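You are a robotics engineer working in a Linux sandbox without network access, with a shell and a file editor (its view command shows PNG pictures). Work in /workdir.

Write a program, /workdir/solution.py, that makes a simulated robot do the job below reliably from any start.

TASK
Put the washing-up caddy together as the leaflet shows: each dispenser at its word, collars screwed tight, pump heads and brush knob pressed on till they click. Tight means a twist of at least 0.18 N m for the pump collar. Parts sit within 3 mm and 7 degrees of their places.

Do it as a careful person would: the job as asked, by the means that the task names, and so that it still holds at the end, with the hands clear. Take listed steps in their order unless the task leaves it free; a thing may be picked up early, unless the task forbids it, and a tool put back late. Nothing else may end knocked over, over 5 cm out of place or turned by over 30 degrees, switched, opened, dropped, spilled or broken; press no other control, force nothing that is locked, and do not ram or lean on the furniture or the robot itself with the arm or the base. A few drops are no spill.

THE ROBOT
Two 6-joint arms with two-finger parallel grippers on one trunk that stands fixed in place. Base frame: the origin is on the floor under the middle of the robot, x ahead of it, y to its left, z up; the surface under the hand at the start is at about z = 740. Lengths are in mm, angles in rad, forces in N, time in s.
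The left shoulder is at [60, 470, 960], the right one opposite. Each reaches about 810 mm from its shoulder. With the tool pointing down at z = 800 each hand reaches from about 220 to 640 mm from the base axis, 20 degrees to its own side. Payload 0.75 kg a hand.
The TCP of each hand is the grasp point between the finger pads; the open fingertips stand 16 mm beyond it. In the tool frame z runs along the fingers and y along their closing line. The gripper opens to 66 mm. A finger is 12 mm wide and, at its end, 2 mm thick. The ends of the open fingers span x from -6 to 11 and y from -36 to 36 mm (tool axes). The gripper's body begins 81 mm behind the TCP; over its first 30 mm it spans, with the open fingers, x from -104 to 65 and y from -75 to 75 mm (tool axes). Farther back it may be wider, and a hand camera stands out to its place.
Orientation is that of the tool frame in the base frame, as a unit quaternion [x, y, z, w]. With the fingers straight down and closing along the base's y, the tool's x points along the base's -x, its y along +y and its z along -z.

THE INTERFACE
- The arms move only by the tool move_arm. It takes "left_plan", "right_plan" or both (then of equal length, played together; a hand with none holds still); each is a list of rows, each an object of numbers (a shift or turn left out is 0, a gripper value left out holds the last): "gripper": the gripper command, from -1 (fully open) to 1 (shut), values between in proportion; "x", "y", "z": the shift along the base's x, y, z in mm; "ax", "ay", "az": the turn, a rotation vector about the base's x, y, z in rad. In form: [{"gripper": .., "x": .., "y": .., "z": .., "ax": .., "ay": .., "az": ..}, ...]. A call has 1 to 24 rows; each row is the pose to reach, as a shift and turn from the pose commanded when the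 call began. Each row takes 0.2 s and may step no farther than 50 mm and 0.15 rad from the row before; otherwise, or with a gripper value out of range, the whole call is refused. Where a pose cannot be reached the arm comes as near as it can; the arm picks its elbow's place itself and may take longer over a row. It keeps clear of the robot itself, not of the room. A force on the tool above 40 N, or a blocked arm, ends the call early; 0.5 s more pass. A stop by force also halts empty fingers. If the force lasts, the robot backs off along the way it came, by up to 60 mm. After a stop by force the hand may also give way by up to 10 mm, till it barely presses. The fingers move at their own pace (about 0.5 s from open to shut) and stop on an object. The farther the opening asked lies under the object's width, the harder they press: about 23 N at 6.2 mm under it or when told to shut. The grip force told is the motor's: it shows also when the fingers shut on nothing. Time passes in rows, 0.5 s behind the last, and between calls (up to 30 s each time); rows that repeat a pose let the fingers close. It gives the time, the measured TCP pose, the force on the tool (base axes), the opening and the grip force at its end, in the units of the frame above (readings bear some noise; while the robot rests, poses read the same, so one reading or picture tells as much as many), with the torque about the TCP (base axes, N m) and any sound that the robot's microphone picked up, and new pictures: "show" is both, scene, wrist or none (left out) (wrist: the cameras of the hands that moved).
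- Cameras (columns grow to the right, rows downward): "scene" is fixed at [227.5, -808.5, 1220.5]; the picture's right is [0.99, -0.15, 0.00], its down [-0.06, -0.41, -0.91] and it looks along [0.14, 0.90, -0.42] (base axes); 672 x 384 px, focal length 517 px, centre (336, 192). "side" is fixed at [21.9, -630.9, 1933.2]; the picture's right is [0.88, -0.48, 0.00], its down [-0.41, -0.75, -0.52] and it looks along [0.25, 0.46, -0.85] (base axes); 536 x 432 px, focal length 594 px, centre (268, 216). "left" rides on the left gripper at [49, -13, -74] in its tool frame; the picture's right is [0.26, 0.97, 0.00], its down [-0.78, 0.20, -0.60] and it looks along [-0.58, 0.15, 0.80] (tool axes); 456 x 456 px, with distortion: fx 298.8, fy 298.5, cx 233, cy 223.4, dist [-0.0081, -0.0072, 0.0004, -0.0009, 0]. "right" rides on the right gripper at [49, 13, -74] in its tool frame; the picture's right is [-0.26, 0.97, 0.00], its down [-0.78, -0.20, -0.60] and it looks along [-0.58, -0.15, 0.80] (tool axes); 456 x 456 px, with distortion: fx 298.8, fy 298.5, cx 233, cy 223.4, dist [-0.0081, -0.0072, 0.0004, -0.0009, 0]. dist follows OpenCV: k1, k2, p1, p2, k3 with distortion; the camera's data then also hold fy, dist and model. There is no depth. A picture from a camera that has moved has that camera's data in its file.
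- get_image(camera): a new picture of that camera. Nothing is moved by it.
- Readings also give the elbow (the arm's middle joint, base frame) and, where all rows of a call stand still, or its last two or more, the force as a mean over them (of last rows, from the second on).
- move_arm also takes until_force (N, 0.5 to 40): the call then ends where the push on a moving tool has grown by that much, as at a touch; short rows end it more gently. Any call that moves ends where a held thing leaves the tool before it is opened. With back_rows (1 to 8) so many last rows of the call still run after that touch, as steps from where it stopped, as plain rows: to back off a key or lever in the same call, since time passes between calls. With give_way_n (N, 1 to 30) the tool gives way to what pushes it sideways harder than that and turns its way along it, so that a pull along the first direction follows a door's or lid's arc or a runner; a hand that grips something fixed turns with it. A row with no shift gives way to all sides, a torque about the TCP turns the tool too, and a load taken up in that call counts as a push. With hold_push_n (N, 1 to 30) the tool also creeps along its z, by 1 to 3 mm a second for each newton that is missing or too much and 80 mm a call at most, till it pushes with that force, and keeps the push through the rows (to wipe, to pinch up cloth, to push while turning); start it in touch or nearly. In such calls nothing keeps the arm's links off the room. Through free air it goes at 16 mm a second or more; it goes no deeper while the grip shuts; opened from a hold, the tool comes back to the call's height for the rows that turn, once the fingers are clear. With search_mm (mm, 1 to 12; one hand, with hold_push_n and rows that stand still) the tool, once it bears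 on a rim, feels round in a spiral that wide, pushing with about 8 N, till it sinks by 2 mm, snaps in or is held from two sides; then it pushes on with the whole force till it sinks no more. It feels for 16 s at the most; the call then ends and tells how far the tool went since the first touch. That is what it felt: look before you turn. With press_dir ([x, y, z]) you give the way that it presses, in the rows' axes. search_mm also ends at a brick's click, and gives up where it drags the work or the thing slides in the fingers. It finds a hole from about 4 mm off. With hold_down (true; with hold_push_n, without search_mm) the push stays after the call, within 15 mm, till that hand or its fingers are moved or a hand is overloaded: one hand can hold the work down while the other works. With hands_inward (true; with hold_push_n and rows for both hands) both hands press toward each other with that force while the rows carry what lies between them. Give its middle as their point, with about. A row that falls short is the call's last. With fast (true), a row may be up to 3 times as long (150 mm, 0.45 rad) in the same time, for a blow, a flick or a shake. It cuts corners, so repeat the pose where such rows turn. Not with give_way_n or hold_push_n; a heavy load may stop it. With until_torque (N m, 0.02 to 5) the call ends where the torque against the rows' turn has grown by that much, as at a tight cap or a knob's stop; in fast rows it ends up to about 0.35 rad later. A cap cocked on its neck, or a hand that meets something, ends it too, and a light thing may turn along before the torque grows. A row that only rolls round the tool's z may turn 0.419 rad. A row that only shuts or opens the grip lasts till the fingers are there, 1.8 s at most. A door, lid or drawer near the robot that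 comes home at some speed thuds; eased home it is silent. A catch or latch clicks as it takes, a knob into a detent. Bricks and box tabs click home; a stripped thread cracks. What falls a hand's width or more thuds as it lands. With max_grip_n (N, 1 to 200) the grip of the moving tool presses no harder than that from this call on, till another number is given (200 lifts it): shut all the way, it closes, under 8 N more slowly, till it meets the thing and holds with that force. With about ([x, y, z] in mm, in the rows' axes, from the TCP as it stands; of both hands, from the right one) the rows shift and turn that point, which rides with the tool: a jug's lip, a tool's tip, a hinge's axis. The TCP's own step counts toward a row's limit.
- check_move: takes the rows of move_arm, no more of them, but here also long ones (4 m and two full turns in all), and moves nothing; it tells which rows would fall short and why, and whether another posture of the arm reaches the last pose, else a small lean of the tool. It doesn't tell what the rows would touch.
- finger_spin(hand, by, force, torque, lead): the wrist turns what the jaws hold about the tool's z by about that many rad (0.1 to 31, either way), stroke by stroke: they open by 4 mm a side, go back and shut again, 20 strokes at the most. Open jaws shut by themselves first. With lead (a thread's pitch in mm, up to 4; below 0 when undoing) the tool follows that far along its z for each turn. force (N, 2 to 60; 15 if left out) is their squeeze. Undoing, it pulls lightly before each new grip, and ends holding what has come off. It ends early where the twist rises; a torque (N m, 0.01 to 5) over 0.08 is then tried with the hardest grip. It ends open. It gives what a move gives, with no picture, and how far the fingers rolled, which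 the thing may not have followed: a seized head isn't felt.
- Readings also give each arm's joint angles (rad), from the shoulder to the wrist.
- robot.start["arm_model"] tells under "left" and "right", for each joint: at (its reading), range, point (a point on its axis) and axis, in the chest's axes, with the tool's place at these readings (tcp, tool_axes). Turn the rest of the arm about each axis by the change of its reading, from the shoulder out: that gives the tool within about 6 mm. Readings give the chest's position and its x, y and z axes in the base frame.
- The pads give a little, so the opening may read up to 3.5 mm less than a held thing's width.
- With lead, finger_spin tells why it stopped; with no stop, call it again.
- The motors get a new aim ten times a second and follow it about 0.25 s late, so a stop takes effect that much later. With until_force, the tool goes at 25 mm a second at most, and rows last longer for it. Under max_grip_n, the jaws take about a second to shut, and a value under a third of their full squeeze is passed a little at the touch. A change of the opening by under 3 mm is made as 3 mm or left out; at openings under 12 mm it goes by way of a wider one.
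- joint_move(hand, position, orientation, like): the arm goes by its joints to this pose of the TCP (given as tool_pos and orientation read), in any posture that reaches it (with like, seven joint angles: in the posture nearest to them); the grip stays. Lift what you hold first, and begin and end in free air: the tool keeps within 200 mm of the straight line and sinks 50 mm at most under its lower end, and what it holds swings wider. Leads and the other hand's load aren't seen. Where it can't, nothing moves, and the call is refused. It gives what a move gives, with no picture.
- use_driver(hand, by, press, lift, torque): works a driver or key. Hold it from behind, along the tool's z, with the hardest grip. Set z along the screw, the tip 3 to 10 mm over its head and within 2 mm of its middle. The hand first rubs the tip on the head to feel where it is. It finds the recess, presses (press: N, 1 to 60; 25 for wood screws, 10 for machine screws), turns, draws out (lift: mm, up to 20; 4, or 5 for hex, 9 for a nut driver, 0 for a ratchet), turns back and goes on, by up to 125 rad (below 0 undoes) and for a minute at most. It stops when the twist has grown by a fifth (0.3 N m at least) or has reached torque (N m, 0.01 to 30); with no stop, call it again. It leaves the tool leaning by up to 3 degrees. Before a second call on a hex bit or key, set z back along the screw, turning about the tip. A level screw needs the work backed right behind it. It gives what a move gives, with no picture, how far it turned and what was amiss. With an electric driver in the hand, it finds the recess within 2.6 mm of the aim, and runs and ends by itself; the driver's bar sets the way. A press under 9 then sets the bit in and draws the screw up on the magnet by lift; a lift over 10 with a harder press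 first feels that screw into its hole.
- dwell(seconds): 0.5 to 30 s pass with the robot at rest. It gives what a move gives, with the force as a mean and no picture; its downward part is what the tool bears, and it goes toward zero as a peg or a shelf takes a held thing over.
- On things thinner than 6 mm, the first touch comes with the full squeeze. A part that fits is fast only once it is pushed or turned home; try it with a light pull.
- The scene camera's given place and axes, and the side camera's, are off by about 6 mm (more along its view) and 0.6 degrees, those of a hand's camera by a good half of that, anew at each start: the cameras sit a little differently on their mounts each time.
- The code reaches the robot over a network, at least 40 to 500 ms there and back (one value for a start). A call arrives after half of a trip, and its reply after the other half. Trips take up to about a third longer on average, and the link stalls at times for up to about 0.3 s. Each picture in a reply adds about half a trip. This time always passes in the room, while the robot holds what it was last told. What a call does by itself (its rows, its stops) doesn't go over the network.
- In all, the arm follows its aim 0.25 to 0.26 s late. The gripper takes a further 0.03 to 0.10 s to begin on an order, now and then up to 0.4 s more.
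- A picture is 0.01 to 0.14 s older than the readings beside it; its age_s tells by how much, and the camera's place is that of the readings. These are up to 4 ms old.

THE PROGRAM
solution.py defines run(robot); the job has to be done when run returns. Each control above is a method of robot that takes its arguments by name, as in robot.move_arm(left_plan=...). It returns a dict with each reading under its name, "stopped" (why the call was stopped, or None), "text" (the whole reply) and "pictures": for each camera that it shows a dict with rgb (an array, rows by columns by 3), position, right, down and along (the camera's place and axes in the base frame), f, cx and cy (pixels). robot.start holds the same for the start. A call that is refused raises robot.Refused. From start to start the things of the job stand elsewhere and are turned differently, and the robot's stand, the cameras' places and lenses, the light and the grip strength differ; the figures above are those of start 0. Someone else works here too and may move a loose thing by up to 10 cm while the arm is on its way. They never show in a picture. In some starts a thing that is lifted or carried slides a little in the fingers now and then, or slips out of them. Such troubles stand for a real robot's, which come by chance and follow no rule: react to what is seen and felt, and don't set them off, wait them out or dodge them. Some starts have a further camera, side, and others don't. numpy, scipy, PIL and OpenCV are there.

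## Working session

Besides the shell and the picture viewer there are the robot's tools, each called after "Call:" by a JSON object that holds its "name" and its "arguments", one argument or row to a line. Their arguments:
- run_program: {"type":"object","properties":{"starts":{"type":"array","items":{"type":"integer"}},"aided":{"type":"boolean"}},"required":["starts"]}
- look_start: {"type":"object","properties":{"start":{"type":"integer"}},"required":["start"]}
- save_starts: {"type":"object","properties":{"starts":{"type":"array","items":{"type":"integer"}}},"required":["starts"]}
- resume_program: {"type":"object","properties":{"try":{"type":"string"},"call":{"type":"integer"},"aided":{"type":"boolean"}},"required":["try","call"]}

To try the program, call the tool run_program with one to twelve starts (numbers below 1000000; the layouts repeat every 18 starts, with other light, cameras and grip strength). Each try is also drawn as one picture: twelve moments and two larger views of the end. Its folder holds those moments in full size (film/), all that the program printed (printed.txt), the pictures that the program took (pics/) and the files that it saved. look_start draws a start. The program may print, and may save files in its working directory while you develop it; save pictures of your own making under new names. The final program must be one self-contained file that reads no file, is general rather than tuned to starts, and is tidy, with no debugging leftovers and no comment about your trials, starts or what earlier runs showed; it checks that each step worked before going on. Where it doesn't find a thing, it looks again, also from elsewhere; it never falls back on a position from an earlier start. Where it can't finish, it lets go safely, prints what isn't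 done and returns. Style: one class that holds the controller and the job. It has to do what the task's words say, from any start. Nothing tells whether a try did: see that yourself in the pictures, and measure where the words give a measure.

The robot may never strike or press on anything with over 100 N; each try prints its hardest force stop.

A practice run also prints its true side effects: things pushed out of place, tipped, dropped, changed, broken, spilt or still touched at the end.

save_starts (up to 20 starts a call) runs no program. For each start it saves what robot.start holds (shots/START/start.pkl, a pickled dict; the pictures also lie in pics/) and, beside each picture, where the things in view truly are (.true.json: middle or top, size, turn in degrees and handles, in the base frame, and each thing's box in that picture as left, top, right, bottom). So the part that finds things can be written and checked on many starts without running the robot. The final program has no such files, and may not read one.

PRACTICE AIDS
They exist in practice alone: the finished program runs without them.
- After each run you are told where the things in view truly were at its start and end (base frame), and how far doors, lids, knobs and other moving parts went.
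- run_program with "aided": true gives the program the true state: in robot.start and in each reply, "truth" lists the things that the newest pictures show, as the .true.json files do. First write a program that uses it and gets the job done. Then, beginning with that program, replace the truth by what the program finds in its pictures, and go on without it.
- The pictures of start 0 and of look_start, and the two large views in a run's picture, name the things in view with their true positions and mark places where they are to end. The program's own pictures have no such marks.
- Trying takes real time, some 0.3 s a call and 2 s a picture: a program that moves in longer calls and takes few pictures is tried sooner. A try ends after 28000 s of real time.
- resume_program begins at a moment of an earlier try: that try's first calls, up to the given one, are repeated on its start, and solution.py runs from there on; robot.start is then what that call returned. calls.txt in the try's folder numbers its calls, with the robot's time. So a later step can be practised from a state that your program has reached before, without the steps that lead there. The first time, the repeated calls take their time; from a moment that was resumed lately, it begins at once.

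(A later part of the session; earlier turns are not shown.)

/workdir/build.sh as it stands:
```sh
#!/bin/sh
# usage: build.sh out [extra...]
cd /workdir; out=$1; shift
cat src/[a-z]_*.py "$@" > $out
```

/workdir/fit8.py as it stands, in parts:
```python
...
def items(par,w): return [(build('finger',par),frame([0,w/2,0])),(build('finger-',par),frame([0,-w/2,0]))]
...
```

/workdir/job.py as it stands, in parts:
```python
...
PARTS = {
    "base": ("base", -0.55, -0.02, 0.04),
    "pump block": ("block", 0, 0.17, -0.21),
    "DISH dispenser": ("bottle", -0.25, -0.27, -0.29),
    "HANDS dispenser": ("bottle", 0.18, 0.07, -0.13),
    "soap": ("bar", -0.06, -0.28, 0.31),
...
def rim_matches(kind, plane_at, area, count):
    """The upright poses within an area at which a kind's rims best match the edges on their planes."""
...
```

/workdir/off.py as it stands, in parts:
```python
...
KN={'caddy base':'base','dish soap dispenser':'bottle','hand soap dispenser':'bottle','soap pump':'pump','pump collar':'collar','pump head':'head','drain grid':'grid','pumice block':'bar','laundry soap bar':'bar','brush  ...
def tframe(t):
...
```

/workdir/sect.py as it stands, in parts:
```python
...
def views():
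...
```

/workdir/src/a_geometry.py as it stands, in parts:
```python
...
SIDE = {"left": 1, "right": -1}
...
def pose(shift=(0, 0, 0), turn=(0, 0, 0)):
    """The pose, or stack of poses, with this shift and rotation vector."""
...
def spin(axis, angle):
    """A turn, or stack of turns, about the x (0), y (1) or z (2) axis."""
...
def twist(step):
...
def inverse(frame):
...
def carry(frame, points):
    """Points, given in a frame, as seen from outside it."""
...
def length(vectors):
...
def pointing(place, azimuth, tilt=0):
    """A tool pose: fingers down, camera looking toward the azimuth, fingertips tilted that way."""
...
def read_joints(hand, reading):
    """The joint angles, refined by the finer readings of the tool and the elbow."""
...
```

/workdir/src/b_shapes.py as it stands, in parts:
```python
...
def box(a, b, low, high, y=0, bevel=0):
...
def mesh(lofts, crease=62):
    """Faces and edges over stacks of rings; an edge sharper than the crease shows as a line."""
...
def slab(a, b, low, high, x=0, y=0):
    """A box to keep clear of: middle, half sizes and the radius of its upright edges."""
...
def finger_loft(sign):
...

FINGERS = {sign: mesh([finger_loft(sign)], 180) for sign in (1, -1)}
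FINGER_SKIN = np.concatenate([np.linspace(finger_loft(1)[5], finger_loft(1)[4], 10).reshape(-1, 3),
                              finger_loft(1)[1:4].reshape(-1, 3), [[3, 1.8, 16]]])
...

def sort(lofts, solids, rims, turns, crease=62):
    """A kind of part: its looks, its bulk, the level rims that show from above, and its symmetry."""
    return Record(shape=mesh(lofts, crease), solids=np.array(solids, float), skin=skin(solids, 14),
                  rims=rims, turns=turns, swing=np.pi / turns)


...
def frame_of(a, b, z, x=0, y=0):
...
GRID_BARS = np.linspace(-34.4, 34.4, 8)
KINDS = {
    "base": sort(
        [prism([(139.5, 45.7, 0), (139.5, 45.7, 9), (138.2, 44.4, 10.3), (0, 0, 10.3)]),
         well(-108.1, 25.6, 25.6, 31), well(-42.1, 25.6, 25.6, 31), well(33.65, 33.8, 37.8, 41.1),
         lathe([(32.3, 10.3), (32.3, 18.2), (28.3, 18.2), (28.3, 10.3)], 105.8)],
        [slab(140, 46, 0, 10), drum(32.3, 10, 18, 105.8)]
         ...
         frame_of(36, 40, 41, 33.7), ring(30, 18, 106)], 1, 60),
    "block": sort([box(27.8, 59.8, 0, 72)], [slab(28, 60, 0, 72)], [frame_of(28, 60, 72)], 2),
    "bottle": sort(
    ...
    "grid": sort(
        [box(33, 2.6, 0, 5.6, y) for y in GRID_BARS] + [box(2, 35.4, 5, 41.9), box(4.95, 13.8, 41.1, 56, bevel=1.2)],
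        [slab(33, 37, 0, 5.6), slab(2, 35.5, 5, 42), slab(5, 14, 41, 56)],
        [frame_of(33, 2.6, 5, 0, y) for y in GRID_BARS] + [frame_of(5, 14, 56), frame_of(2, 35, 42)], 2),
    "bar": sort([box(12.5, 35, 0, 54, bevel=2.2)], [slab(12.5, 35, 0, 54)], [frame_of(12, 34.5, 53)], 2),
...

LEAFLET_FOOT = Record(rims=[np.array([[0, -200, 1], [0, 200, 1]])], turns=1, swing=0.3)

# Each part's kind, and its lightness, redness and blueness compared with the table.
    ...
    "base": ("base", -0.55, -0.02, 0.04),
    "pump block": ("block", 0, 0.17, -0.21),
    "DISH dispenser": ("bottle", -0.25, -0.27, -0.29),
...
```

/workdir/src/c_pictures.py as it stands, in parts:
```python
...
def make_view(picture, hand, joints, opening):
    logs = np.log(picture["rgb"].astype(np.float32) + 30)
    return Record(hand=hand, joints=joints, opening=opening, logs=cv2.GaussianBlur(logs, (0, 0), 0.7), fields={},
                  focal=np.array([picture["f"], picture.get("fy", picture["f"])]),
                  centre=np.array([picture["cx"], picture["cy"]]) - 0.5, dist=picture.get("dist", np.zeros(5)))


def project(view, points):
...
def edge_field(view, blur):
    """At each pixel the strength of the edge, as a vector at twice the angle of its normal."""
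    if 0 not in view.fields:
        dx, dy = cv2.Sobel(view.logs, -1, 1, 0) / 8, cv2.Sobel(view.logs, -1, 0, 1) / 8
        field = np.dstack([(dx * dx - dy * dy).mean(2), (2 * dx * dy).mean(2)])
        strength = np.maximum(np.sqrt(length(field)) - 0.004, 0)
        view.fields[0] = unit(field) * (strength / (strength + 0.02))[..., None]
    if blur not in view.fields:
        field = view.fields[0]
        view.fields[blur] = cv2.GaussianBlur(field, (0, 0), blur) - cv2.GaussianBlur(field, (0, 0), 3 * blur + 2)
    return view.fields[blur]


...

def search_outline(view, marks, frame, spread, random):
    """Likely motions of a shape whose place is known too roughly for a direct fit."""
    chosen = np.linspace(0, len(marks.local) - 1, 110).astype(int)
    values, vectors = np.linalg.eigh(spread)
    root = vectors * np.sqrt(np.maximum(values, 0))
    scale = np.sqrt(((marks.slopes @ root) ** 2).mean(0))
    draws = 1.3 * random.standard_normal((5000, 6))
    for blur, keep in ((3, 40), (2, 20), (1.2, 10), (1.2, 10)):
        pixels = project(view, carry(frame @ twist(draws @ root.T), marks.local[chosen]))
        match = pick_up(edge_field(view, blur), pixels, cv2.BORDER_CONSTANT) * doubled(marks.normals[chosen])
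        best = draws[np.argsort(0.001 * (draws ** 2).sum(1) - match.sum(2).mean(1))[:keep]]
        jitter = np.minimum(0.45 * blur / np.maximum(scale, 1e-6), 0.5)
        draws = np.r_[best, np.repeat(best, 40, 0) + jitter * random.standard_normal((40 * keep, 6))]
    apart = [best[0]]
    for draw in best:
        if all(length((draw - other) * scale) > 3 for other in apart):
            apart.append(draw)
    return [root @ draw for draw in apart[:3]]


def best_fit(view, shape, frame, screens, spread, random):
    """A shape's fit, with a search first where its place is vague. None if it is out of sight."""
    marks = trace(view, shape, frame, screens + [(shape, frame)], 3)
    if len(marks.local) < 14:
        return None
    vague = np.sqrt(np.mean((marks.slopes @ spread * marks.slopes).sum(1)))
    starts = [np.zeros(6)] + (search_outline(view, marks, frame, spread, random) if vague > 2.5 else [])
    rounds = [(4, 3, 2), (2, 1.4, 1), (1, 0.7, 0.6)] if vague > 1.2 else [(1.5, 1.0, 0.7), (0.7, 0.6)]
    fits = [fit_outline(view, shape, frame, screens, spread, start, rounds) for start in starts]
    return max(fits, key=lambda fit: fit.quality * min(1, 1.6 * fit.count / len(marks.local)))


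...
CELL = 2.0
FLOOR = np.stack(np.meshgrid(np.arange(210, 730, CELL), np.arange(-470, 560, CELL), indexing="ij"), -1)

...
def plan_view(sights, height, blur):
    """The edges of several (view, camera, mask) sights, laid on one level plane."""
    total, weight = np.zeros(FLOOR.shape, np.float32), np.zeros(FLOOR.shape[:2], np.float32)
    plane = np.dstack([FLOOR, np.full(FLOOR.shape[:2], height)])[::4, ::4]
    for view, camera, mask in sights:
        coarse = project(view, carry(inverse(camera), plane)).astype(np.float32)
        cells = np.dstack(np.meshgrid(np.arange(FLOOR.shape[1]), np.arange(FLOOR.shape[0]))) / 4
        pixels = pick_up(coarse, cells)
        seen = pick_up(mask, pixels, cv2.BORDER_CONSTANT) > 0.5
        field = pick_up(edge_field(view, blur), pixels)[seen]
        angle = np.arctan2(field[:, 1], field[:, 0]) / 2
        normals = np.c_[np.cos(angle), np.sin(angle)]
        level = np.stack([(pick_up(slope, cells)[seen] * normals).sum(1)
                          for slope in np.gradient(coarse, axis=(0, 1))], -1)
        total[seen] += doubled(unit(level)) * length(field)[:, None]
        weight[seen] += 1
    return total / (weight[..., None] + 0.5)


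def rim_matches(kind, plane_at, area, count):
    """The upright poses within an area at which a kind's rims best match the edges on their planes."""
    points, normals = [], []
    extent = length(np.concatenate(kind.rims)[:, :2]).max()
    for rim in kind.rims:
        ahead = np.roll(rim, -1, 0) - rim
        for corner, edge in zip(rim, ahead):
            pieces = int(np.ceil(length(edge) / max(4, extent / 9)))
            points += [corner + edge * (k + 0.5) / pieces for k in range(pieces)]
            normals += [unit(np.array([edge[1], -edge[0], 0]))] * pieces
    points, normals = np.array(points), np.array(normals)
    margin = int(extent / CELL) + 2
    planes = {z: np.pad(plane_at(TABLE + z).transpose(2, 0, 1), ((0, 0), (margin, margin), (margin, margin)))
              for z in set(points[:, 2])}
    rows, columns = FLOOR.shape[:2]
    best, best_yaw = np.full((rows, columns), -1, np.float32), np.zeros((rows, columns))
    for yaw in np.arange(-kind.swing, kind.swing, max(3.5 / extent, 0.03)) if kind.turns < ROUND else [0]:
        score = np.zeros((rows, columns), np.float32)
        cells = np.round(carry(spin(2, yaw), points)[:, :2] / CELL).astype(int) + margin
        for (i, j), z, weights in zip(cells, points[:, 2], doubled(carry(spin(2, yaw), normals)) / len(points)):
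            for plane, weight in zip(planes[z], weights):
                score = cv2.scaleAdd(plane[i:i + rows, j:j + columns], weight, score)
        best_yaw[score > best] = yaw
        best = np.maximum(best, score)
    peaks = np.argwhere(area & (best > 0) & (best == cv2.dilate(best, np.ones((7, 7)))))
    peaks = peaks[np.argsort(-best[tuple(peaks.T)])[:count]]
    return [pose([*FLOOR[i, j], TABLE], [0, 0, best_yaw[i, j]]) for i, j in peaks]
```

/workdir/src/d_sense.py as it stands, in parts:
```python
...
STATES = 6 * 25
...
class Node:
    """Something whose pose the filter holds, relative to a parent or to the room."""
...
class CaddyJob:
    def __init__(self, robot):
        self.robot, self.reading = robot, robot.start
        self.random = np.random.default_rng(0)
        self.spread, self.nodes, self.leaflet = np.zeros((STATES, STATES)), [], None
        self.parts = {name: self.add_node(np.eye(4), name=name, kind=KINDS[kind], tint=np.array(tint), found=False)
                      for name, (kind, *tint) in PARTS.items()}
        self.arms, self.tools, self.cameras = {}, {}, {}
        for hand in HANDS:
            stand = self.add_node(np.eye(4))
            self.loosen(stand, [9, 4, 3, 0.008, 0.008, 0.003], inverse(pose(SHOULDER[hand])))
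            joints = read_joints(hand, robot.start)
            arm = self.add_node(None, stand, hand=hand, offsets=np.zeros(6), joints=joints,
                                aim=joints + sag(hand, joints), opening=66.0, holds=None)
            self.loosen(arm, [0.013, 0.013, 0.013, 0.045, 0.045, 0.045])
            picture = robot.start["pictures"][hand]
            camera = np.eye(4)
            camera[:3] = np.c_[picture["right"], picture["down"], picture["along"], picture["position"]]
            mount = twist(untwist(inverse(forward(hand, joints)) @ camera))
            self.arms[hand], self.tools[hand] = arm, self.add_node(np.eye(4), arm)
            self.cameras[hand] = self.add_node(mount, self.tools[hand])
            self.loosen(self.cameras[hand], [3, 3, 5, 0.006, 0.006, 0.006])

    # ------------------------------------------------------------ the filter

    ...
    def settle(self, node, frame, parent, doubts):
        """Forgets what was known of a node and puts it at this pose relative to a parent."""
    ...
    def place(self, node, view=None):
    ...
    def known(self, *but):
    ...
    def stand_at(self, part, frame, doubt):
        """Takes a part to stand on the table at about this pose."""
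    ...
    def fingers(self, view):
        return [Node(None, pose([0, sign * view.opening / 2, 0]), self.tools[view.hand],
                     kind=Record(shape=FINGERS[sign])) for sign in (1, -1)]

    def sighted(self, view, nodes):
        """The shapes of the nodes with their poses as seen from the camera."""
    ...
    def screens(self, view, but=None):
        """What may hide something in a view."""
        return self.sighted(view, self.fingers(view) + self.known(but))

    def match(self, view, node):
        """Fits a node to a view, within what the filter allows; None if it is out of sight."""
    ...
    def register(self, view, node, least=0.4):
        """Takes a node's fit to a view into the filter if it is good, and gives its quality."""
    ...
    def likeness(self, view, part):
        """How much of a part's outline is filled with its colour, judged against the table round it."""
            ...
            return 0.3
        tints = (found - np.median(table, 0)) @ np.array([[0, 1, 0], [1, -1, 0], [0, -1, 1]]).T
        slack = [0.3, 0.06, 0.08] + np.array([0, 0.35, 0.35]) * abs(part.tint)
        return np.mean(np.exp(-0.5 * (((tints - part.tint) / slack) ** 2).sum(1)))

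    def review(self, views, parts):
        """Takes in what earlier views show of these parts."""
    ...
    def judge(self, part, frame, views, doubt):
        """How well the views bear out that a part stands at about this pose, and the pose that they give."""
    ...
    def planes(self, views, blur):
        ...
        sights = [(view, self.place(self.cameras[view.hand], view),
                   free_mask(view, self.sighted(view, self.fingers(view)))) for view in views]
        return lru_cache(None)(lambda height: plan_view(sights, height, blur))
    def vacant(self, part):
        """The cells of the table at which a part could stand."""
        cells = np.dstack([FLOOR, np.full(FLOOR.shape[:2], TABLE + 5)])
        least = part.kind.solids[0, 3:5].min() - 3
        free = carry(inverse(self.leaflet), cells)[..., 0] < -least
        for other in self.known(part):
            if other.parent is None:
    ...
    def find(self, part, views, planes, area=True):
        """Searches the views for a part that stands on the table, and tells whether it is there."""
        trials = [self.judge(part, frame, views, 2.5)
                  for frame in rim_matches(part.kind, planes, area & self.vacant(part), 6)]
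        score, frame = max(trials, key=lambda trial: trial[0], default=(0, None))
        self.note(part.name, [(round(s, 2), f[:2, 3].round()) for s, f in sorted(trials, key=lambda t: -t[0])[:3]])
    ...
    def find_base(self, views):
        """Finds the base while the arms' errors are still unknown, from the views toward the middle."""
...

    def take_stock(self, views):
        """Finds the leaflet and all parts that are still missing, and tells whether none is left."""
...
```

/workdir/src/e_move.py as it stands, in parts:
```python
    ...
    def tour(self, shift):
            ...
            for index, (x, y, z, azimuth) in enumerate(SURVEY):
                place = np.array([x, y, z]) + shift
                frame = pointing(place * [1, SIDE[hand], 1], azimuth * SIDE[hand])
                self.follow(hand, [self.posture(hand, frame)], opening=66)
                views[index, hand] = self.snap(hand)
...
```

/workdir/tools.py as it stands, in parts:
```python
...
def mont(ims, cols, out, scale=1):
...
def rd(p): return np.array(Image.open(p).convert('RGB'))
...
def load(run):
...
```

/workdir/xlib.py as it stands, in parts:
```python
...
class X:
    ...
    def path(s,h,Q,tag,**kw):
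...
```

```bash
cd /workdir; cat >> off.py <<'E'
import glob
def replies(run):
    L=tools.load(run); F=[f for f in sorted(glob.glob(f'runs/{run}/pics/*.png')) if not os.path.basename(f).startswith('000')]
    k=0
    for r in L[1:]:
        for c,p in r['pictures'].items():
            assert F[k].endswith(c+'.png'),(F[k],c); p['file']=F[k]; k+=1
    return L
def viewof(r,c):
    p=r['pictures'][c]; rgb=tools.rd(p['file']); v=make_view(dict(p,rgb=rgb),c,read_joints(c,r),r[c+'_grip_width']); v.rgb=rgb; return v
def survey_views(run,cls=None):
    L=replies(run); J=(cls or CaddyJob)(Record(start=L[0]))
    V=[viewof(r,c) for r in L[1:] for c in r['pictures']][:14]
    V=[V[i+k] for i in range(7) for k in (0,7)]
    T={}
    for r in L[:32]:
        for t in r.get('truth') or []: T.setdefault((t['name'],tuple(t['centre'])),t)
    return J,V,list(T.values())
E
python - <<'E'
s=open('/workdir/src/c_pictures.py').read()
s=s.replace("def search_outline(view, marks, frame, spread, random):","def search_outline(view, marks, frame, spread, count, random):")
s=s.replace("standard_normal((5000, 6))","standard_normal((count, 6))")
s=s.replace("np.linspace(0, len(marks.local) - 1, 110)","np.linspace(0, len(marks.local) - 1, 80)")
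s=s.replace("((3, 40), (2, 20), (1.2, 10), (1.2, 10))","((3, count // 125 + 8), (2, count // 250 + 6), (1.2, 6), (1.2, 6))")
s=s.replace("""        pixels = project(view, carry(frame @ twist(draws @ root.T), marks.local[chosen]))
""","""        frames = (frame @ twist(draws @ root.T)).astype(np.float32)
        pixels = project(view, carry(frames, marks.local[chosen]))
""")
s=s.replace("""    starts = [np.zeros(6)] + (search_outline(view, marks, frame, spread, random) if vague > 2.5 else [])
""","""    starts = [np.zeros(6)]
    if vague > 2.5:
        starts += search_outline(view, marks, frame, spread, int(min(25 * vague ** 2, 4000)), random)
""")
s=s.replace("frames = (frame @ twist(draws @ root.T)).astype(np.float32)\n        pixels = project(view, carry(frames, marks.local[chosen]))","pixels = project(view, carry(frame @ twist(draws @ root.T), marks.local[chosen]).astype(np.float32))")
s=s.replace("dist=picture.get(\"dist\", np.zeros(5)))","dist=np.array(picture.get(\"dist\", [0] * 5)).tolist())")
s=s.replace("total / (weight[..., None] + 0.5)","total / (weight[..., None] + min(len(sights) / 4, 2))")
s=s.replace("cv2.GaussianBlur(field, (0, 0), blur) - cv2.GaussianBlur(field, (0, 0), 3 * blur + 2)","cv2.GaussianBlur(field, (0, 0), blur) - 0.7 * cv2.GaussianBlur(field, (0, 0), 3 * blur + 2)")
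open('/workdir/src/c_pictures.py','w').write(s)
E
cat > t4.py <<'E'
from off import *
from multiprocessing import Pool
import io
class D(CaddyJob):
    def note(s,n,l): s.notes[n]=l
def one(run):
    J,V,T=survey_views(run,D); J.notes={}
    t0=time.time()
    for v in V[:8]:
        for f in J.fingers(v): J.register(v,f)
    ok=J.take_stock(V)
    b=[t for t in T if t['name']=='caddy base'][0]
    A=tframe(b)@inverse(J.parts['base'].frame)
    out=f'{run:12s} {int(ok)} {time.time()-t0:.0f}s '
    for n,p in J.parts.items():
        ts=[tframe(t)[:2,3] for t in T if KN.get(t['name'])==PARTS[n][0]]
        e=min([length((A@J.place(p))[:2,3]-t) for t in ts],default=-1)
        if n in J.notes:
            l=J.notes[n]; bad=[a for a,b_ in l if min([length(b_-t) for t in ts],default=0)>30]
            out+=f' {n[:2]}{l[0][0]*100:2.0f}/{max(bad,default=0)*100:2.0f}' if l else ' none'
        if e>2.5: out+=f'[{e:.0f}]'
    return out
runs=sorted(os.path.basename(p) for p in glob.glob('runs/01[01]_*'))
for o in Pool(2).imap(one,runs): print(o,flush=True)
E
export OMP_NUM_THREADS=1 OPENBLAS_NUM_THREADS=1; python t4.py
```

```text
010_start0   1 21s  ba44/26 pu51/20 DI54/ 5 HA53/10 so74/ 6 br62/17 kn51/ 7 gr51/10[4] di62/19 pu63/ 0 fi67/23 se59/21 fi50/28 se44/29
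011_start1   0 21s  ba42/24 pu45/14 DI27/ 5[512] HA49/12 so55/ 5 br54/13 kn42/ 9 gr42/ 0[6] di55/13 pu49/ 0 fi65/12 se39/12 fi53/18 se46/19
011_start10  1 20s  ba43/24 pu55/23[3] DI37/ 4[5] HA60/14[5] so61/ 7[3] br62/19[4] kn52/ 7 gr50/13[5] di54/16 pu49/22[4] fi63/14 se62/14 fi55/ 0[3] se54/19[4][4]
011_start11  1 21s  ba46/21 pu54/20 DI46/ 4 HA46/19 so48/20 br61/15 kn57/12 gr54/10 di62/24 pu68/23 fi67/24 se62/22 fi48/19 se44/19
011_start14  0 20s  ba47/24 pu13/13[616] DI47/ 7 HA50/13 so49/ 6 br53/16 kn55/10 gr46/10 di49/14 pu53/14 fi59/ 0 se55/15 fi52/ 0 se49/32[586][586]
011_start16  0 20s  ba42/ 0 pu18/18[704] DI10/ 5[521] HA53/19 so 6/ 6[639] br51/14[4] kn11/11[666] gr47/14 di52/20[3] pu26/26[639] fi59/26[3] se56/27[3] fi44/ 0 se41/24[674][674]
011_start2   1 21s  ba37/15 pu58/21 DI46/ 6 HA57/17 so59/ 0 br58/13[3] kn53/ 6 gr58/18[3] di55/14 pu70/14 fi59/ 9[3] se43/15 fi50/28 se44/30
011_start3   1 20s  ba43/16 pu57/20 DI48/ 5 HA43/20 so62/23 br55/13 kn50/12 gr55/10 di57/23 pu40/22 fi53/19 se53/21 fi47/20 se47/18
011_start4   1 23s  ba49/22 pu50/22[3] DI50/ 5[5] HA62/18[3] so55/13[4] br60/16[3] kn48/ 8 gr54/20[5] di60/16 pu61/32[3] fi66/22 se63/21[3] fi53/24[3] se53/25[3]
011_start5   1 23s  ba40/20 pu50/23 DI46/ 6 HA59/13 so44/ 7 br48/15 kn46/ 7 gr46/10 di48/17 pu52/17 fi62/ 6 se53/ 7 fi38/21 se31/22
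011_start6   1 24s  ba46/15 pu50/15 DI47/ 4[3] HA57/19 so45/12 br63/14 kn51/11 gr38/11[5] di42/22 pu52/ 0[3] fi65/22 se63/21 fi47/19 se48/20
011_start8   0 28s  ba47/22 pu61/61 DI44/ 4 HA58/18 so57/ 0 br59/16 kn20/ 6[616] gr33/13 di41/17 pu54/19 fi64/17 se52/14 fi47/17 se42/17
011_start9   1 24s  ba36/19 pu48/ 0 DI49/ 5 HA54/16 so50/ 0 br57/15 kn43/ 9 gr59/ 0 di53/17 pu53/20 fi54/19 se52/19 fi46/27 se41/26
```

```bash
cd /workdir; sed -i 's/np.arange(210, 730, CELL), np.arange(-470, 560, CELL)/np.arange(200, 800, CELL), np.arange(-500, 600, CELL)/' src/c_pictures.py
cat >> off.py <<'E'
def gauge(J,T):
    P=[];Q=[]
    for n,p in J.parts.items():
        ts=[tframe(t)[:3,3] for t in T if KN.get(t['name'])==PARTS[n][0]]
        if ts and p.found:
            x=J.place(p)[:3,3]; t=min(ts,key=lambda t:length(t-x))
            if length(t-x)<25: P.append(x[0]+1j*x[1]); Q.append(t[0]+1j*t[1])
    P,Q=np.array(P),np.array(Q); r=((Q-Q.mean())*np.conj(P-P.mean())).sum(); r/=abs(r); t=Q.mean()-r*P.mean()
    return pose([t.real,t.imag,0],[0,0,np.angle(r)])
E
sed -i "s/A=tframe(b)@inverse(J.parts\['base'\].frame)/A=gauge(J,T)/; s/if e>2.5/if e>1.5/; s/s '$/s {J.leaflet[0,3]:.0f},{J.leaflet[1,3]:.0f},{np.degrees(heading(J.leaflet)):.0f}'/" t4.py
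sed -i "s/^    return out$/    tools.mont([overlay(J,v,1) for v in V],5,f'v\/s_{run}.png',.8)\n    return out/" t4.py; export OMP_NUM_THREADS=1 OPENBLAS_NUM_THREADS=1; python t4.py
```

```text
010_start0   1 25s 664,-8,3 ba44/26 pu51/20 DI52/ 5[2] HA53/10 so74/ 0 br62/16 kn51/ 6 gr51/10[4] di61/20 pu64/ 0 fi66/20 se59/22 fi50/29 se44/28
011_start1   0 24s 632,130,-0 ba42/24 pu45/14 DI25/ 5[508] HA49/13 so54/ 5 br54/13 kn43/ 9 gr40/37[5] di55/13 pu50/ 0 fi65/12 se39/13 fi53/17 se46/17
011_start10  1 24s 682,104,3 ba40/23 pu55/22 DI36/ 4 HA60/13 so61/ 9 br60/18 kn55/ 7 gr48/26 di54/18 pu47/20 fi64/12[2] se63/12 fi56/22 se55/21
011_start11  1 25s 666,-126,-0 ba46/21 pu54/20[2] DI46/ 4 HA46/19 so48/20 br61/15 kn57/12 gr52/10 di62/24 pu69/24 fi66/23 se61/22 fi48/19 se44/20
011_start14  0 25s 720,134,3 ba47/24 pu13/13[612] DI46/ 7 HA49/13 so49/ 6 br52/15[2] kn55/10[2] gr47/10 di51/15[2] pu53/28 fi59/ 0 se54/15 fi52/ 0 se49/23[583][583]
011_start16  0 24s 576,-78,-0 ba42/ 0[2] pu18/18[710] DI10/ 4[524] HA53/18[2] so 9/ 9[642] br51/14[2] kn10/10[671] gr47/14 di51/18[2] pu27/27[642] fi59/26 se55/27 fi44/ 0[2] se40/23[680][680]
011_start2   1 25s 630,18,-0 ba37/16 pu57/14 DI45/ 0 HA56/12 so59/ 0 br57/13 kn53/ 7 gr58/17 di56/13 pu69/13 fi58/23 se44/15 fi49/21 se44/20
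011_start3   1 24s 676,-90,-0 ba43/16 pu57/19 DI49/ 4 HA44/19 so63/26 br55/15 kn51/13 gr56/10 di57/23 pu41/22 fi53/18 se53/24 fi47/19 se46/20
011_start4   1 26s 636,14,3 ba49/22 pu50/20 DI51/ 5 HA62/21 so55/13 br59/16 kn48/ 9 gr55/21 di59/18 pu60/31 fi67/23 se63/22 fi53/24 se53/25
011_start5   1 25s 620,-104,-3 ba40/20 pu50/17 DI48/ 6 HA59/11 so44/ 7 br48/15 kn46/ 7 gr46/10 di48/21 pu51/17 fi63/ 6 se53/ 7 fi38/23 se30/27
011_start6   1 29s 678,-90,-0 ba46/15 pu49/15 DI46/ 5 HA58/18 so44/ 0 br63/14 kn51/10 gr38/13[5] di43/22 pu51/ 0 fi65/21 se63/19 fi48/24 se47/24
011_start8   1 26s 678,-62,2 ba47/22 pu62/ 0 DI46/ 5 HA56/20 so54/ 0 br60/ 9 kn50/ 6 gr42/14 di41/20 pu56/20 fi64/23 se44/24 fi46/24 se42/24
011_start9   1 25s 682,102,-0 ba36/19 pu48/ 0 DI49/ 6 HA53/13 so50/ 0 br57/15 kn43/ 6 gr59/ 0 di54/16 pu54/21 fi55/19 se51/20 fi46/18 se42/18
```

View /workdir/v/s_011_start14.png

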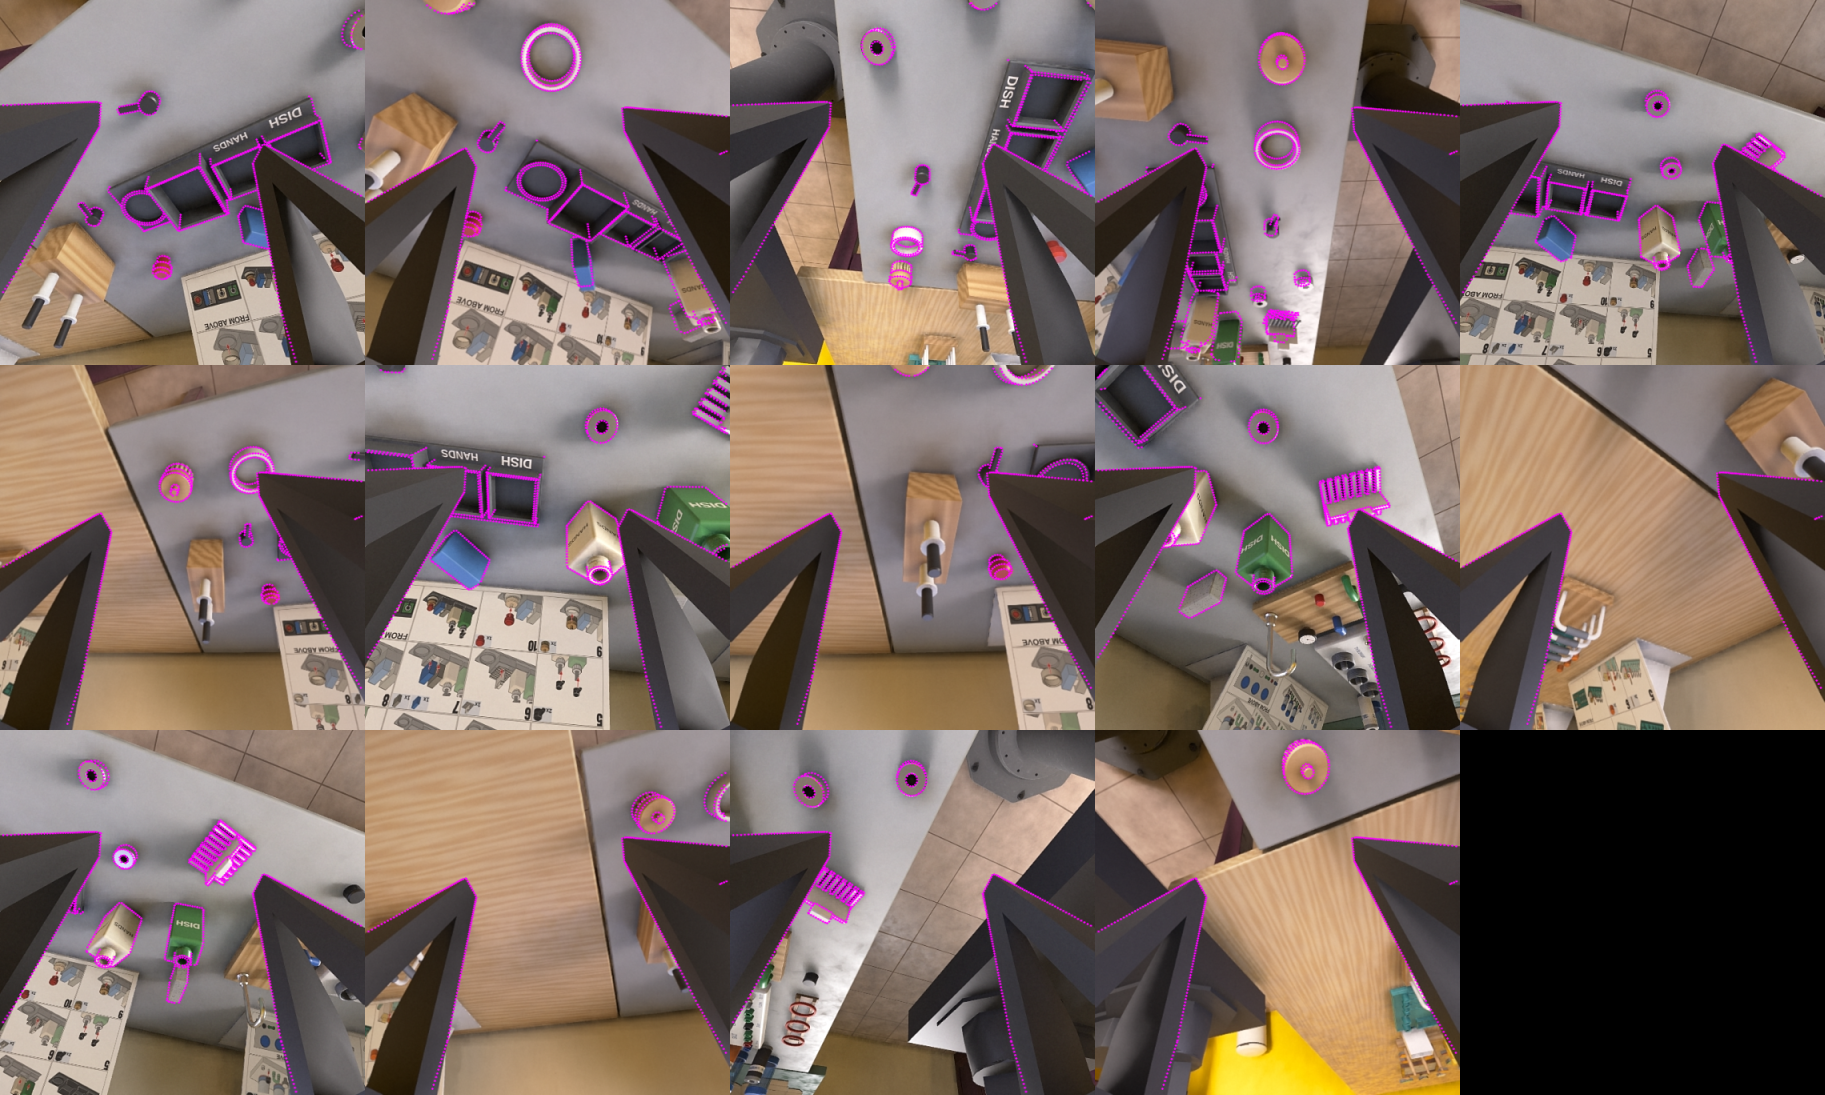

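```bash
cd /workdir; python - <<'E'
import tools,numpy as np
a=tools.rd('v/s_011_start1.png'); b=tools.rd('v/s_011_start5.png'); n=365
g=lambda im,i: im[i//5*n:i//5*n+n,i%5*n:i%5*n+n]
tools.mont([g(a,i) for i in (4,6,8,10,12)]+[g(b,i) for i in (0,2,3,4,5)],5,'v/a.png')
E
```

```text
(no output)
```

View /workdir/v/a.png

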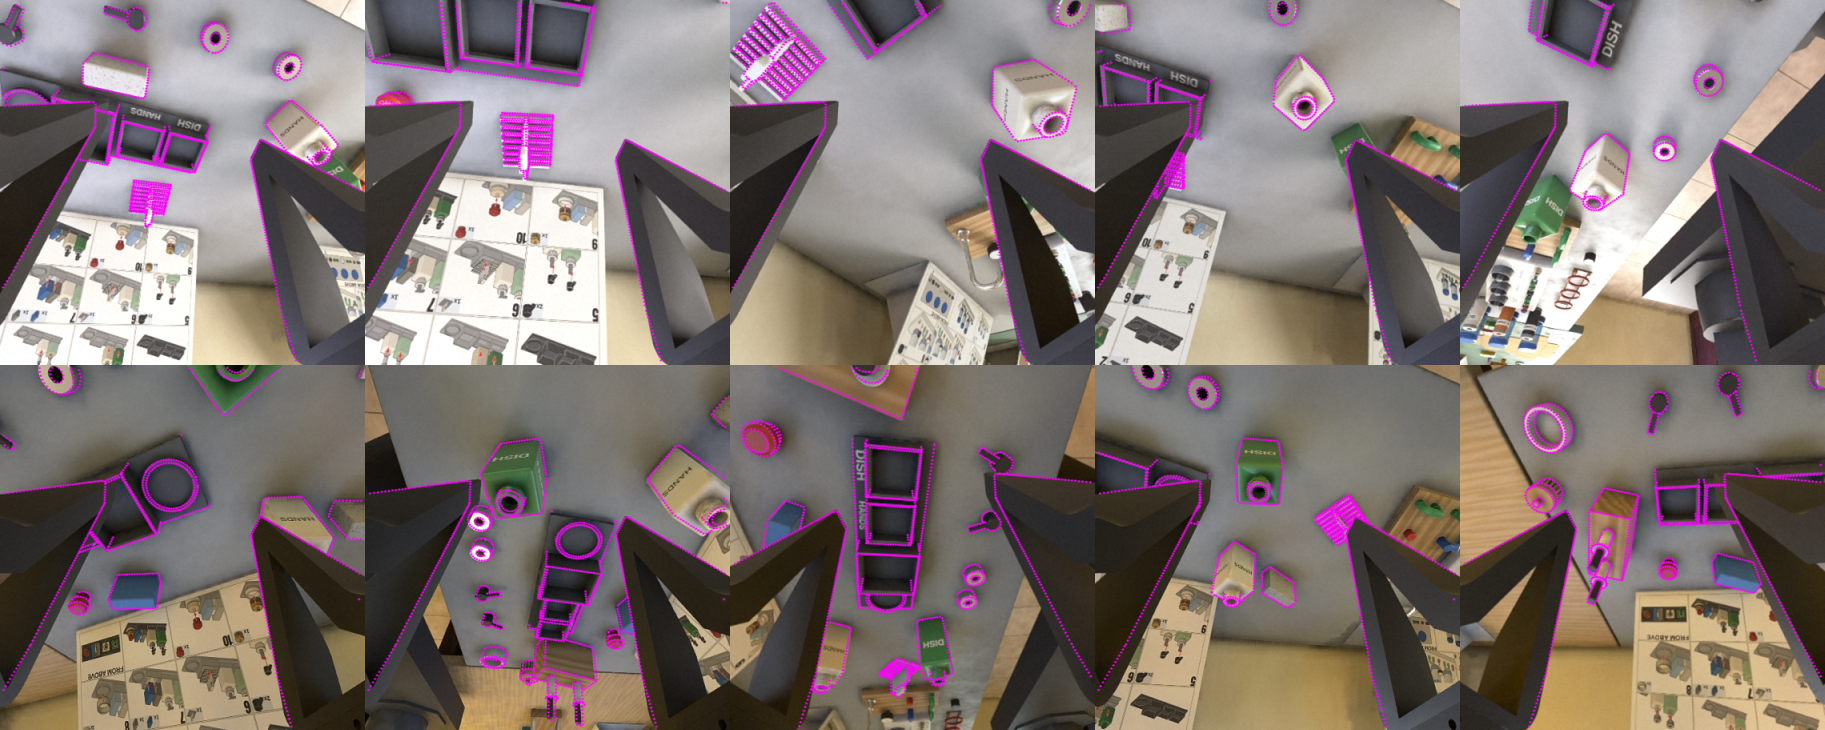

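```bash
cd /workdir; python - <<'E'
s=open('src/b_shapes.py').read()
s=s.replace('''FINGERS = {sign: mesh([finger_loft(sign)], 180) for sign in (1, -1)}
''','''@lru_cache(64)
def finger_pair(opening):
    return Record(shape=mesh([finger_loft(sign) + [0, sign * opening / 2, 0] for sign in (1, -1)], 180))


''')
s=s.replace('''def sort(lofts, solids, rims, turns, crease=62):''','''def sort(lofts, solids, rims, turns, crease=62, swing=np.pi, apart=(7, 7), doubt=2.5):''')
s=s.replace("swing=np.pi / turns)","swing=swing / turns, apart=apart, doubt=doubt)")
s=s.replace('''LEAFLET_FOOT = Record(rims=[np.array([[0, -200, 1], [0, 200, 1]])], turns=1, swing=0.3)
''','')
s=s.replace('''    "block": sort(''','''    "leaflet": sort(
        [carry(spin(1, 0.5), box(0.3, 210, 0, 298))],
        [slab(30, 215, 0, z + 20, 0.55 * z + 29) for z in range(0, 260, 20)],
        [np.array([[0, -210, 1], [0, 210, 1]])], 1, swing=0.3, apart=(7, 61), doubt=35),
    "block": sort(''')
s=s.replace('''    "pump block": (''','''    "leaflet": ("leaflet", 0.25, 0.06, -0.12),
    "pump block": (''')
s=s.replace('''[box(33, 2.6, 0, 5.6, y) for y in GRID_BARS] + [''','''[box(33, 2.6, 0, 5.6, y) for y in (-34.4, 34.4)] + [''')
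s=s.replace("frame_of(2, 35, 42)], 2),","frame_of(2, 35, 42)], 2, doubt=5),")
open('src/b_shapes.py','w').write(s)
s=open('src/c_pictures.py').read()
s=s.replace("np.ones((7, 7))","np.ones(kind.apart)")
open('src/c_pictures.py','w').write(s)
s=open('src/d_sense.py').read()
s=s.replace('''        return [Node(None, pose([0, sign * view.opening / 2, 0]), self.tools[view.hand],
                     kind=Record(shape=FINGERS[sign])) for sign in (1, -1)]''','''        return Node(None, np.eye(4), self.tools[view.hand], kind=finger_pair(round(view.opening, 1)))''')
s=s.replace("self.fingers(view) + self.known(but)","[self.fingers(view)] + self.known(but)").replace("self.sighted(view, self.fingers(view))","self.sighted(view, [self.fingers(view)])")
s=s.replace("self.spread, self.nodes, self.leaflet = np.zeros((STATES, STATES)), [], None","self.spread, self.nodes = np.zeros((STATES, STATES)), []")
s=s.replace('''[3, 3, 5, 0.006, 0.006, 0.006])
''','''[3, 3, 5, 0.006, 0.006, 0.006])
        self.first_spread = self.spread.copy()
''')
s=s.replace('''        tints = (found - np.median(table, 0)) @ np.array([[0, 1, 0], [1, -1, 0], [0, -1, 1]]).T
        slack = [0.3, 0.06, 0.08]''','''        warmth = table[:, 0] - table[:, 2]
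        tints = found - np.median(table[warmth <= np.median(warmth)], 0)
        tints = tints @ np.array([[0, 1, 0], [1, -1, 0], [0, -1, 1]]).T
        slack = [0.35, 0.06, 0.08]''')
s=s.replace('''        free = carry(inverse(self.leaflet), cells)[..., 0] < -least
''','''        free = np.ones(FLOOR.shape[:2], bool)
''').replace("least = part.kind.solids[0, 3:5].min() - 3","least = min(part.kind.solids[0, 3:5].min() - 3, 20)")
s=s.replace("self.judge(part, frame, views, 2.5)","self.judge(part, frame, views, part.kind.doubt)")
a=s.index('    def take_stock'); b=s.index('    def note')
s=s[:a]+'''    def calibrate(self, views, share):
        """Takes in the survey anew, from the present estimates and with this share of the first doubt."""
        self.spread = share ** 2 * self.first_spread
        for part in self.known():
            self.stand_at(part, part.frame, 2)
        for view in views[:8]:
            self.register(view, self.fingers(view), 0.6)
        self.review(views, self.known())

    def take_stock(self, views):
        """Finds the things that are still missing, and tells whether none is left."""
        base, block = self.parts["base"], self.parts["pump block"]
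        pumps = [part for part in self.parts.values() if part.kind is KINDS["pump"]]
        if not base.found:
            self.calibrate(views, 1)
            if not self.find_base(views):
                return False
            self.calibrate(views, 0.3)
        planes = self.planes(views, 1.2)
        behind = (FLOOR[..., 0] > base.frame[0, 3] + 60) & (abs(FLOOR[..., 1]) < 200)
        for part in self.parts.values():
            if not part.found and part not in pumps:
                self.find(part, views, planes, behind if part.name == "leaflet" else True)
        if not all(part.found or part in pumps for part in self.parts.values()):
            return False
        self.calibrate(views, 0.2)
        for pump, side in zip(pumps, (30, -30)):
            self.settle(pump, pose([0, side, 111]), block, [0.6, 0.6, 0.5, 0.01, 0.01, 0])
            pump.found = True
        self.review(views, pumps)
        return True

'''+s[b:]
open('src/d_sense.py','w').write(s)
s=open('src/e_move.py').read()
s=s.replace('''                place = np.array([x, y, z]) + shift
                frame = pointing(place * [1, SIDE[hand], 1], azimuth * SIDE[hand])
''','''                frame = pointing(np.add([x, y * SIDE[hand], z], shift), azimuth * SIDE[hand])
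''')
open('src/e_move.py','w').write(s)
s=open('t4.py').read()
s=s.replace('''    for v in V[:8]:
        for f in J.fingers(v): J.register(v,f)
''','').replace("J.leaflet","J.parts['leaflet'].frame").replace("    return out","    return out+' F'+str(np.array([J.match(v,J.fingers(v)).quality for v in V[:2]]))")
open('t4.py','w').write(s)
E
export OMP_NUM_THREADS=1 OPENBLAS_NUM_THREADS=1; python t4.py
```

```text
010_start0   1 26s 664,-23,4 ba45/28 le56/ 0 pu50/20 DI54/ 6 HA58/18 so72/ 0 br61/19 kn54/ 8 gr56/10 di61/22 pu63/19 fi64/21 se60/25 fi50/18 se47/19 F[0.88 0.74]
011_start1   0 26s 625,111,0 ba43/25[2] le53/ 0 pu55/22 DI29/ 9[502] HA56/14 so58/ 4 br54/15 kn54/ 7 gr54/ 0 di57/10 pu50/19 fi63/13 se13/13[305] fi53/ 0 se49/15[506][506] F[0.77 0.82]
011_start10  1 25s 683,89,1 ba42/34 le56/ 0 pu53/27 DI36/ 5 HA63/16 so61/ 0 br61/21 kn54/ 8 gr47/16 di54/15 pu48/27 fi63/15 se62/14 fi58/18 se55/20 F[0.89 0.86]
011_start11  1 26s 667,-112,-0 ba45/20 le46/ 0 pu53/16 DI47/ 5 HA46/13 so47/14 br61/17 kn58/16 gr48/16 di63/22 pu70/25 fi67/25 se60/26 fi49/20 se46/19 F[0.82 0.92]
011_start14  0 29s 721,124,3 ba47/24 le54/ 0 pu19/19[614] DI53/ 4 HA50/17 so49/ 0 br44/17[3] kn55/10[3] gr44/14[2] di44/16[4] pu54/25[2] fi59/ 0 se55/15 fi52/ 0 se49/17[584][584] F[0.87 0.81]
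011_start16  1 28s 725,-6,-3 ba40/34 le55/ 0 pu37/17 DI39/ 4 HA56/11 so46/ 8 br56/16 kn44/ 9 gr50/ 0 di54/17 pu51/22 fi58/27 se55/25 fi46/18 se42/25 F[0.78 0.71]
011_start2   1 25s 635,10,-1 ba42/15 le52/ 0 pu57/16 DI40/ 0 HA60/13 so60/ 0 br57/15 kn53/ 7 gr57/22 di55/14 pu71/24 fi57/15 se51/14 fi50/17 se48/19 F[0.86 0.79]
011_start3   1 25s 678,-74,-0 ba45/18 le52/ 0 pu55/19 DI50/ 6 HA51/17 so60/24 br57/15 kn52/14 gr55/21 di58/23 pu39/22[2] fi53/23 se51/22 fi49/25 se47/25 F[0.76 0.85]
011_start4   1 25s 638,22,3 ba50/25 le51/ 0 pu53/19 DI48/ 5 HA65/16 so52/ 0 br58/16 kn51/11 gr52/24 di62/18 pu61/30 fi67/26 se63/27 fi54/21 se53/26 F[0.86 0.75]
011_start5   1 24s 632,-85,-2 ba41/23 le51/ 0 pu44/23 DI52/ 7 HA56/12[2] so42/ 0 br45/18[2] kn48/ 8 gr44/16[2] di46/23 pu56/20[2] fi56/25 se49/25 fi37/ 0 se36/18 F[0.75 0.75]
011_start6   1 23s 678,-96,-0 ba45/20 le54/ 0 pu51/19 DI46/ 4 HA59/14 so48/12 br64/17 kn52/13 gr47/24 di45/20 pu54/25 fi64/26 se62/23 fi50/25 se48/25 F[0.8  0.85]
011_start8   1 25s 681,-32,2 ba46/27 le51/ 0 pu60/18 DI45/ 7 HA59/18 so63/ 0 br60/16 kn55/ 9 gr46/18[2] di59/14[2] pu55/23[2] fi63/28 se59/26 fi47/15 se45/14 F[0.83 0.85]
011_start9   1 24s 686,17,-0 ba41/21 le54/ 0 pu51/25 DI49/ 5 HA50/15 so49/ 0 br57/22 kn51/ 8 gr57/ 0 di54/15 pu58/18 fi54/27 se51/28 fi45/20 se41/19 F[0.79 0.76]
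```

```bash
cd /workdir; python - <<'E'
s=open('src/d_sense.py').read()
a=s.index('        trials = [self.judge(part, frame, views, part.kind.doubt)'); b=s.index('        score, frame = max(trials',a)
s=s[:a]+'''        trials = []
        for frame in rim_matches(part.kind, planes, area & self.vacant(part), 20):
            trials.append(self.judge(part, frame, views, part.kind.doubt))
            if len(trials) > 1 and max(score for score, _ in trials) > 0.42:
                break
'''+s[b:]
open('src/d_sense.py','w').write(s)
E
export OMP_NUM_THREADS=1 OPENBLAS_NUM_THREADS=1; python t4.py
```

```text
010_start0   1 20s 664,-23,4 ba45/28 le56/ 0 pu51/20 DI53/ 0 HA59/ 0 so72/ 0 br61/18 kn55/ 6 gr56/ 5 di61/ 5 pu64/ 0 fi65/ 0 se59/19 fi50/ 0 se47/16 F[0.88 0.74]
011_start1   0 20s 625,111,0 ba43/25[2] le50/ 0 pu54/18 DI28/16[502] HA55/ 0 so58/ 0 br54/16 kn52/ 6 gr54/ 0 di56/ 8 pu51/19 fi62/12 se49/14 fi53/ 0 se49/ 7[506][506] F[0.77 0.82]
011_start10  1 23s 683,89,1 ba42/34 le55/ 0 pu53/10 DI36/ 0 HA63/16 so62/ 0 br61/21 kn53/ 6 gr46/ 0 di54/15 pu49/ 0[2] fi63/ 0 se61/15 fi57/ 0 se55/ 7 F[0.89 0.86]
011_start11  1 20s 667,-112,-0 ba45/20 le46/ 0 pu53/ 6 DI46/ 0 HA46/11 so47/ 0 br61/17 kn59/ 7 gr47/ 7 di64/21 pu70/ 9 fi67/ 0 se62/26 fi50/ 0 se46/18 F[0.82 0.92]
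011_start14  0 24s 723,125,3 ba47/24 le50/ 0 pu26/26[615] DI52/ 0 HA48/13 so49/ 0 br43/17[3] kn45/ 9[3] gr44/13[2] di37/19[4] pu52/20 fi57/ 0 se56/15 fi52/ 0 se50/17[585][585] F[0.87 0.81]
011_start16  1 24s 725,-6,-3 ba40/34 le55/ 0 pu37/30 DI40/ 9 HA56/10 so47/ 0 br55/16 kn42/ 8 gr50/ 0 di55/12 pu51/16 fi58/ 0 se54/25 fi46/ 0 se44/18 F[0.78 0.71]
011_start2   1 22s 635,10,-1 ba42/15 le52/ 0 pu57/ 6 DI41/ 0 HA59/12 so61/ 0 br57/14 kn53/ 5 gr57/20 di54/ 1 pu71/19 fi58/ 0 se51/ 9 fi49/ 0 se47/ 0 F[0.86 0.79]
011_start3   1 21s 678,-74,-0 ba45/18 le52/ 0 pu56/11 DI51/ 0 HA50/11 so60/ 0 br56/14 kn51/ 8 gr54/ 6 di57/24 pu39/23[2] fi53/15 se53/13 fi49/ 0 se47/22 F[0.76 0.85]
011_start4   1 22s 638,22,3 ba50/25 le51/ 0 pu54/19 DI48/ 0 HA65/ 8 so52/ 0 br59/17 kn50/ 5 gr53/ 4 di61/18 pu61/ 0 fi67/ 0 se62/25 fi54/ 0 se52/18 F[0.86 0.75]
011_start5   0 32s 632,-85,-2 ba41/23 le51/ 0 pu45/20 DI53/ 0[2] HA55/13[3] so41/ 0 br45/17[3] kn46/ 6 gr30/20[532] di41/25[3] pu56/ 7[2] fi57/28[2] se50/26 fi37/ 0 se37/17[495][495] F[0.74 0.75]
011_start6   1 22s 680,-103,0 ba45/20 le51/ 0 pu50/19 DI45/ 0 HA58/ 8 so48/ 0 br63/16 kn52/ 8 gr45/24 di47/19 pu54/21 fi65/ 0 se62/25 fi50/ 0 se49/21 F[0.8  0.85]
011_start8   1 25s 680,-34,2 ba46/27 le51/ 0 pu59/ 0 DI45/ 0 HA59/17 so61/ 0 br60/14 kn54/ 7 gr46/18 di59/13 pu56/14 fi65/ 0 se57/18 fi47/ 0 se44/ 7 F[0.83 0.85]
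011_start9   1 26s 687,17,-0 ba41/21 le54/ 0 pu50/11 DI49/ 0 HA51/ 0 so48/ 0 br57/22 kn51/ 8 gr56/ 5 di55/16 pu57/ 0 fi55/ 0 se50/15 fi47/ 0 se41/19 F[0.79 0.76]
```

```bash
cd /workdir; python - <<'E'
s=open('src/d_sense.py').read()
a=s.index('        planes = self.planes(views, 1.2)'); b=s.index('        for pump, side in zip')
s=s[:a]+'''        behind = (FLOOR[..., 0] > base.frame[0, 3] + 60) & (abs(FLOOR[..., 1]) < 200)
        for _ in range(2):
            planes = self.planes(views, 1.2)
            missing = [part for part in self.parts.values() if not part.found and part not in pumps]
            found = [self.find(part, views, planes, behind if part.name == "leaflet" else True) for part in missing]
            self.calibrate(views, 0.2)
            if all(found):
                break
        else:
            return False
'''+s[b:]
open('src/d_sense.py','w').write(s)
E
sed -i "s/^runs=.*/runs=sorted(os.path.basename(p) for p in glob.glob(sys.argv[1]))/" t4.py
export OMP_NUM_THREADS=1 OPENBLAS_NUM_THREADS=1; python t4.py 'runs/011_start[15]*'
```

```text
011_start1   1 31s 626,111,-0 ba43/25 le50/ 0 pu54/18 DI34/14 HA55/ 0 so58/ 0 br54/16 kn52/ 6 gr54/ 0 di56/ 8 pu51/19 fi62/12 se49/14[2] fi53/ 0 se49/ 7 F[0.77 0.83]
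011_start10  1 25s 683,89,1 ba42/34 le55/ 0 pu53/10 DI36/ 0 HA63/16 so62/ 0 br61/21 kn53/ 6 gr46/ 0 di54/15 pu49/ 0[2] fi63/ 0 se61/15 fi57/ 0 se55/ 7 F[0.89 0.86]
011_start11  1 24s 667,-112,-0 ba45/20 le46/ 0 pu53/ 6 DI46/ 0 HA46/11 so47/ 0 br61/17 kn59/ 7 gr47/ 7 di64/21 pu70/ 9 fi67/ 0 se62/26 fi50/ 0 se46/18 F[0.82 0.92]
011_start14  1 34s 721,122,3 ba47/24 le50/ 0 pu44/14 DI52/ 0 HA48/13 so49/ 0 br43/17 kn45/ 9 gr44/13 di37/19 pu52/20[2] fi57/ 0 se56/15 fi52/ 0 se50/17[2] F[0.87 0.82]
011_start16  1 27s 725,-6,-3 ba40/34 le55/ 0 pu37/30 DI40/ 9 HA56/10 so47/ 0 br55/16 kn42/ 8 gr50/ 0 di55/12 pu51/16 fi58/ 0 se54/25 fi46/ 0 se44/18 F[0.78 0.71]
011_start5   1 38s 632,-85,-2 ba41/23 le51/ 0 pu45/20 DI53/ 0 HA55/13[2] so41/ 0 br45/17[2] kn46/ 6 gr51/ 0 di41/25 pu56/ 7[2] fi57/28 se50/26 fi37/ 0 se37/17 F[0.75 0.76]
```

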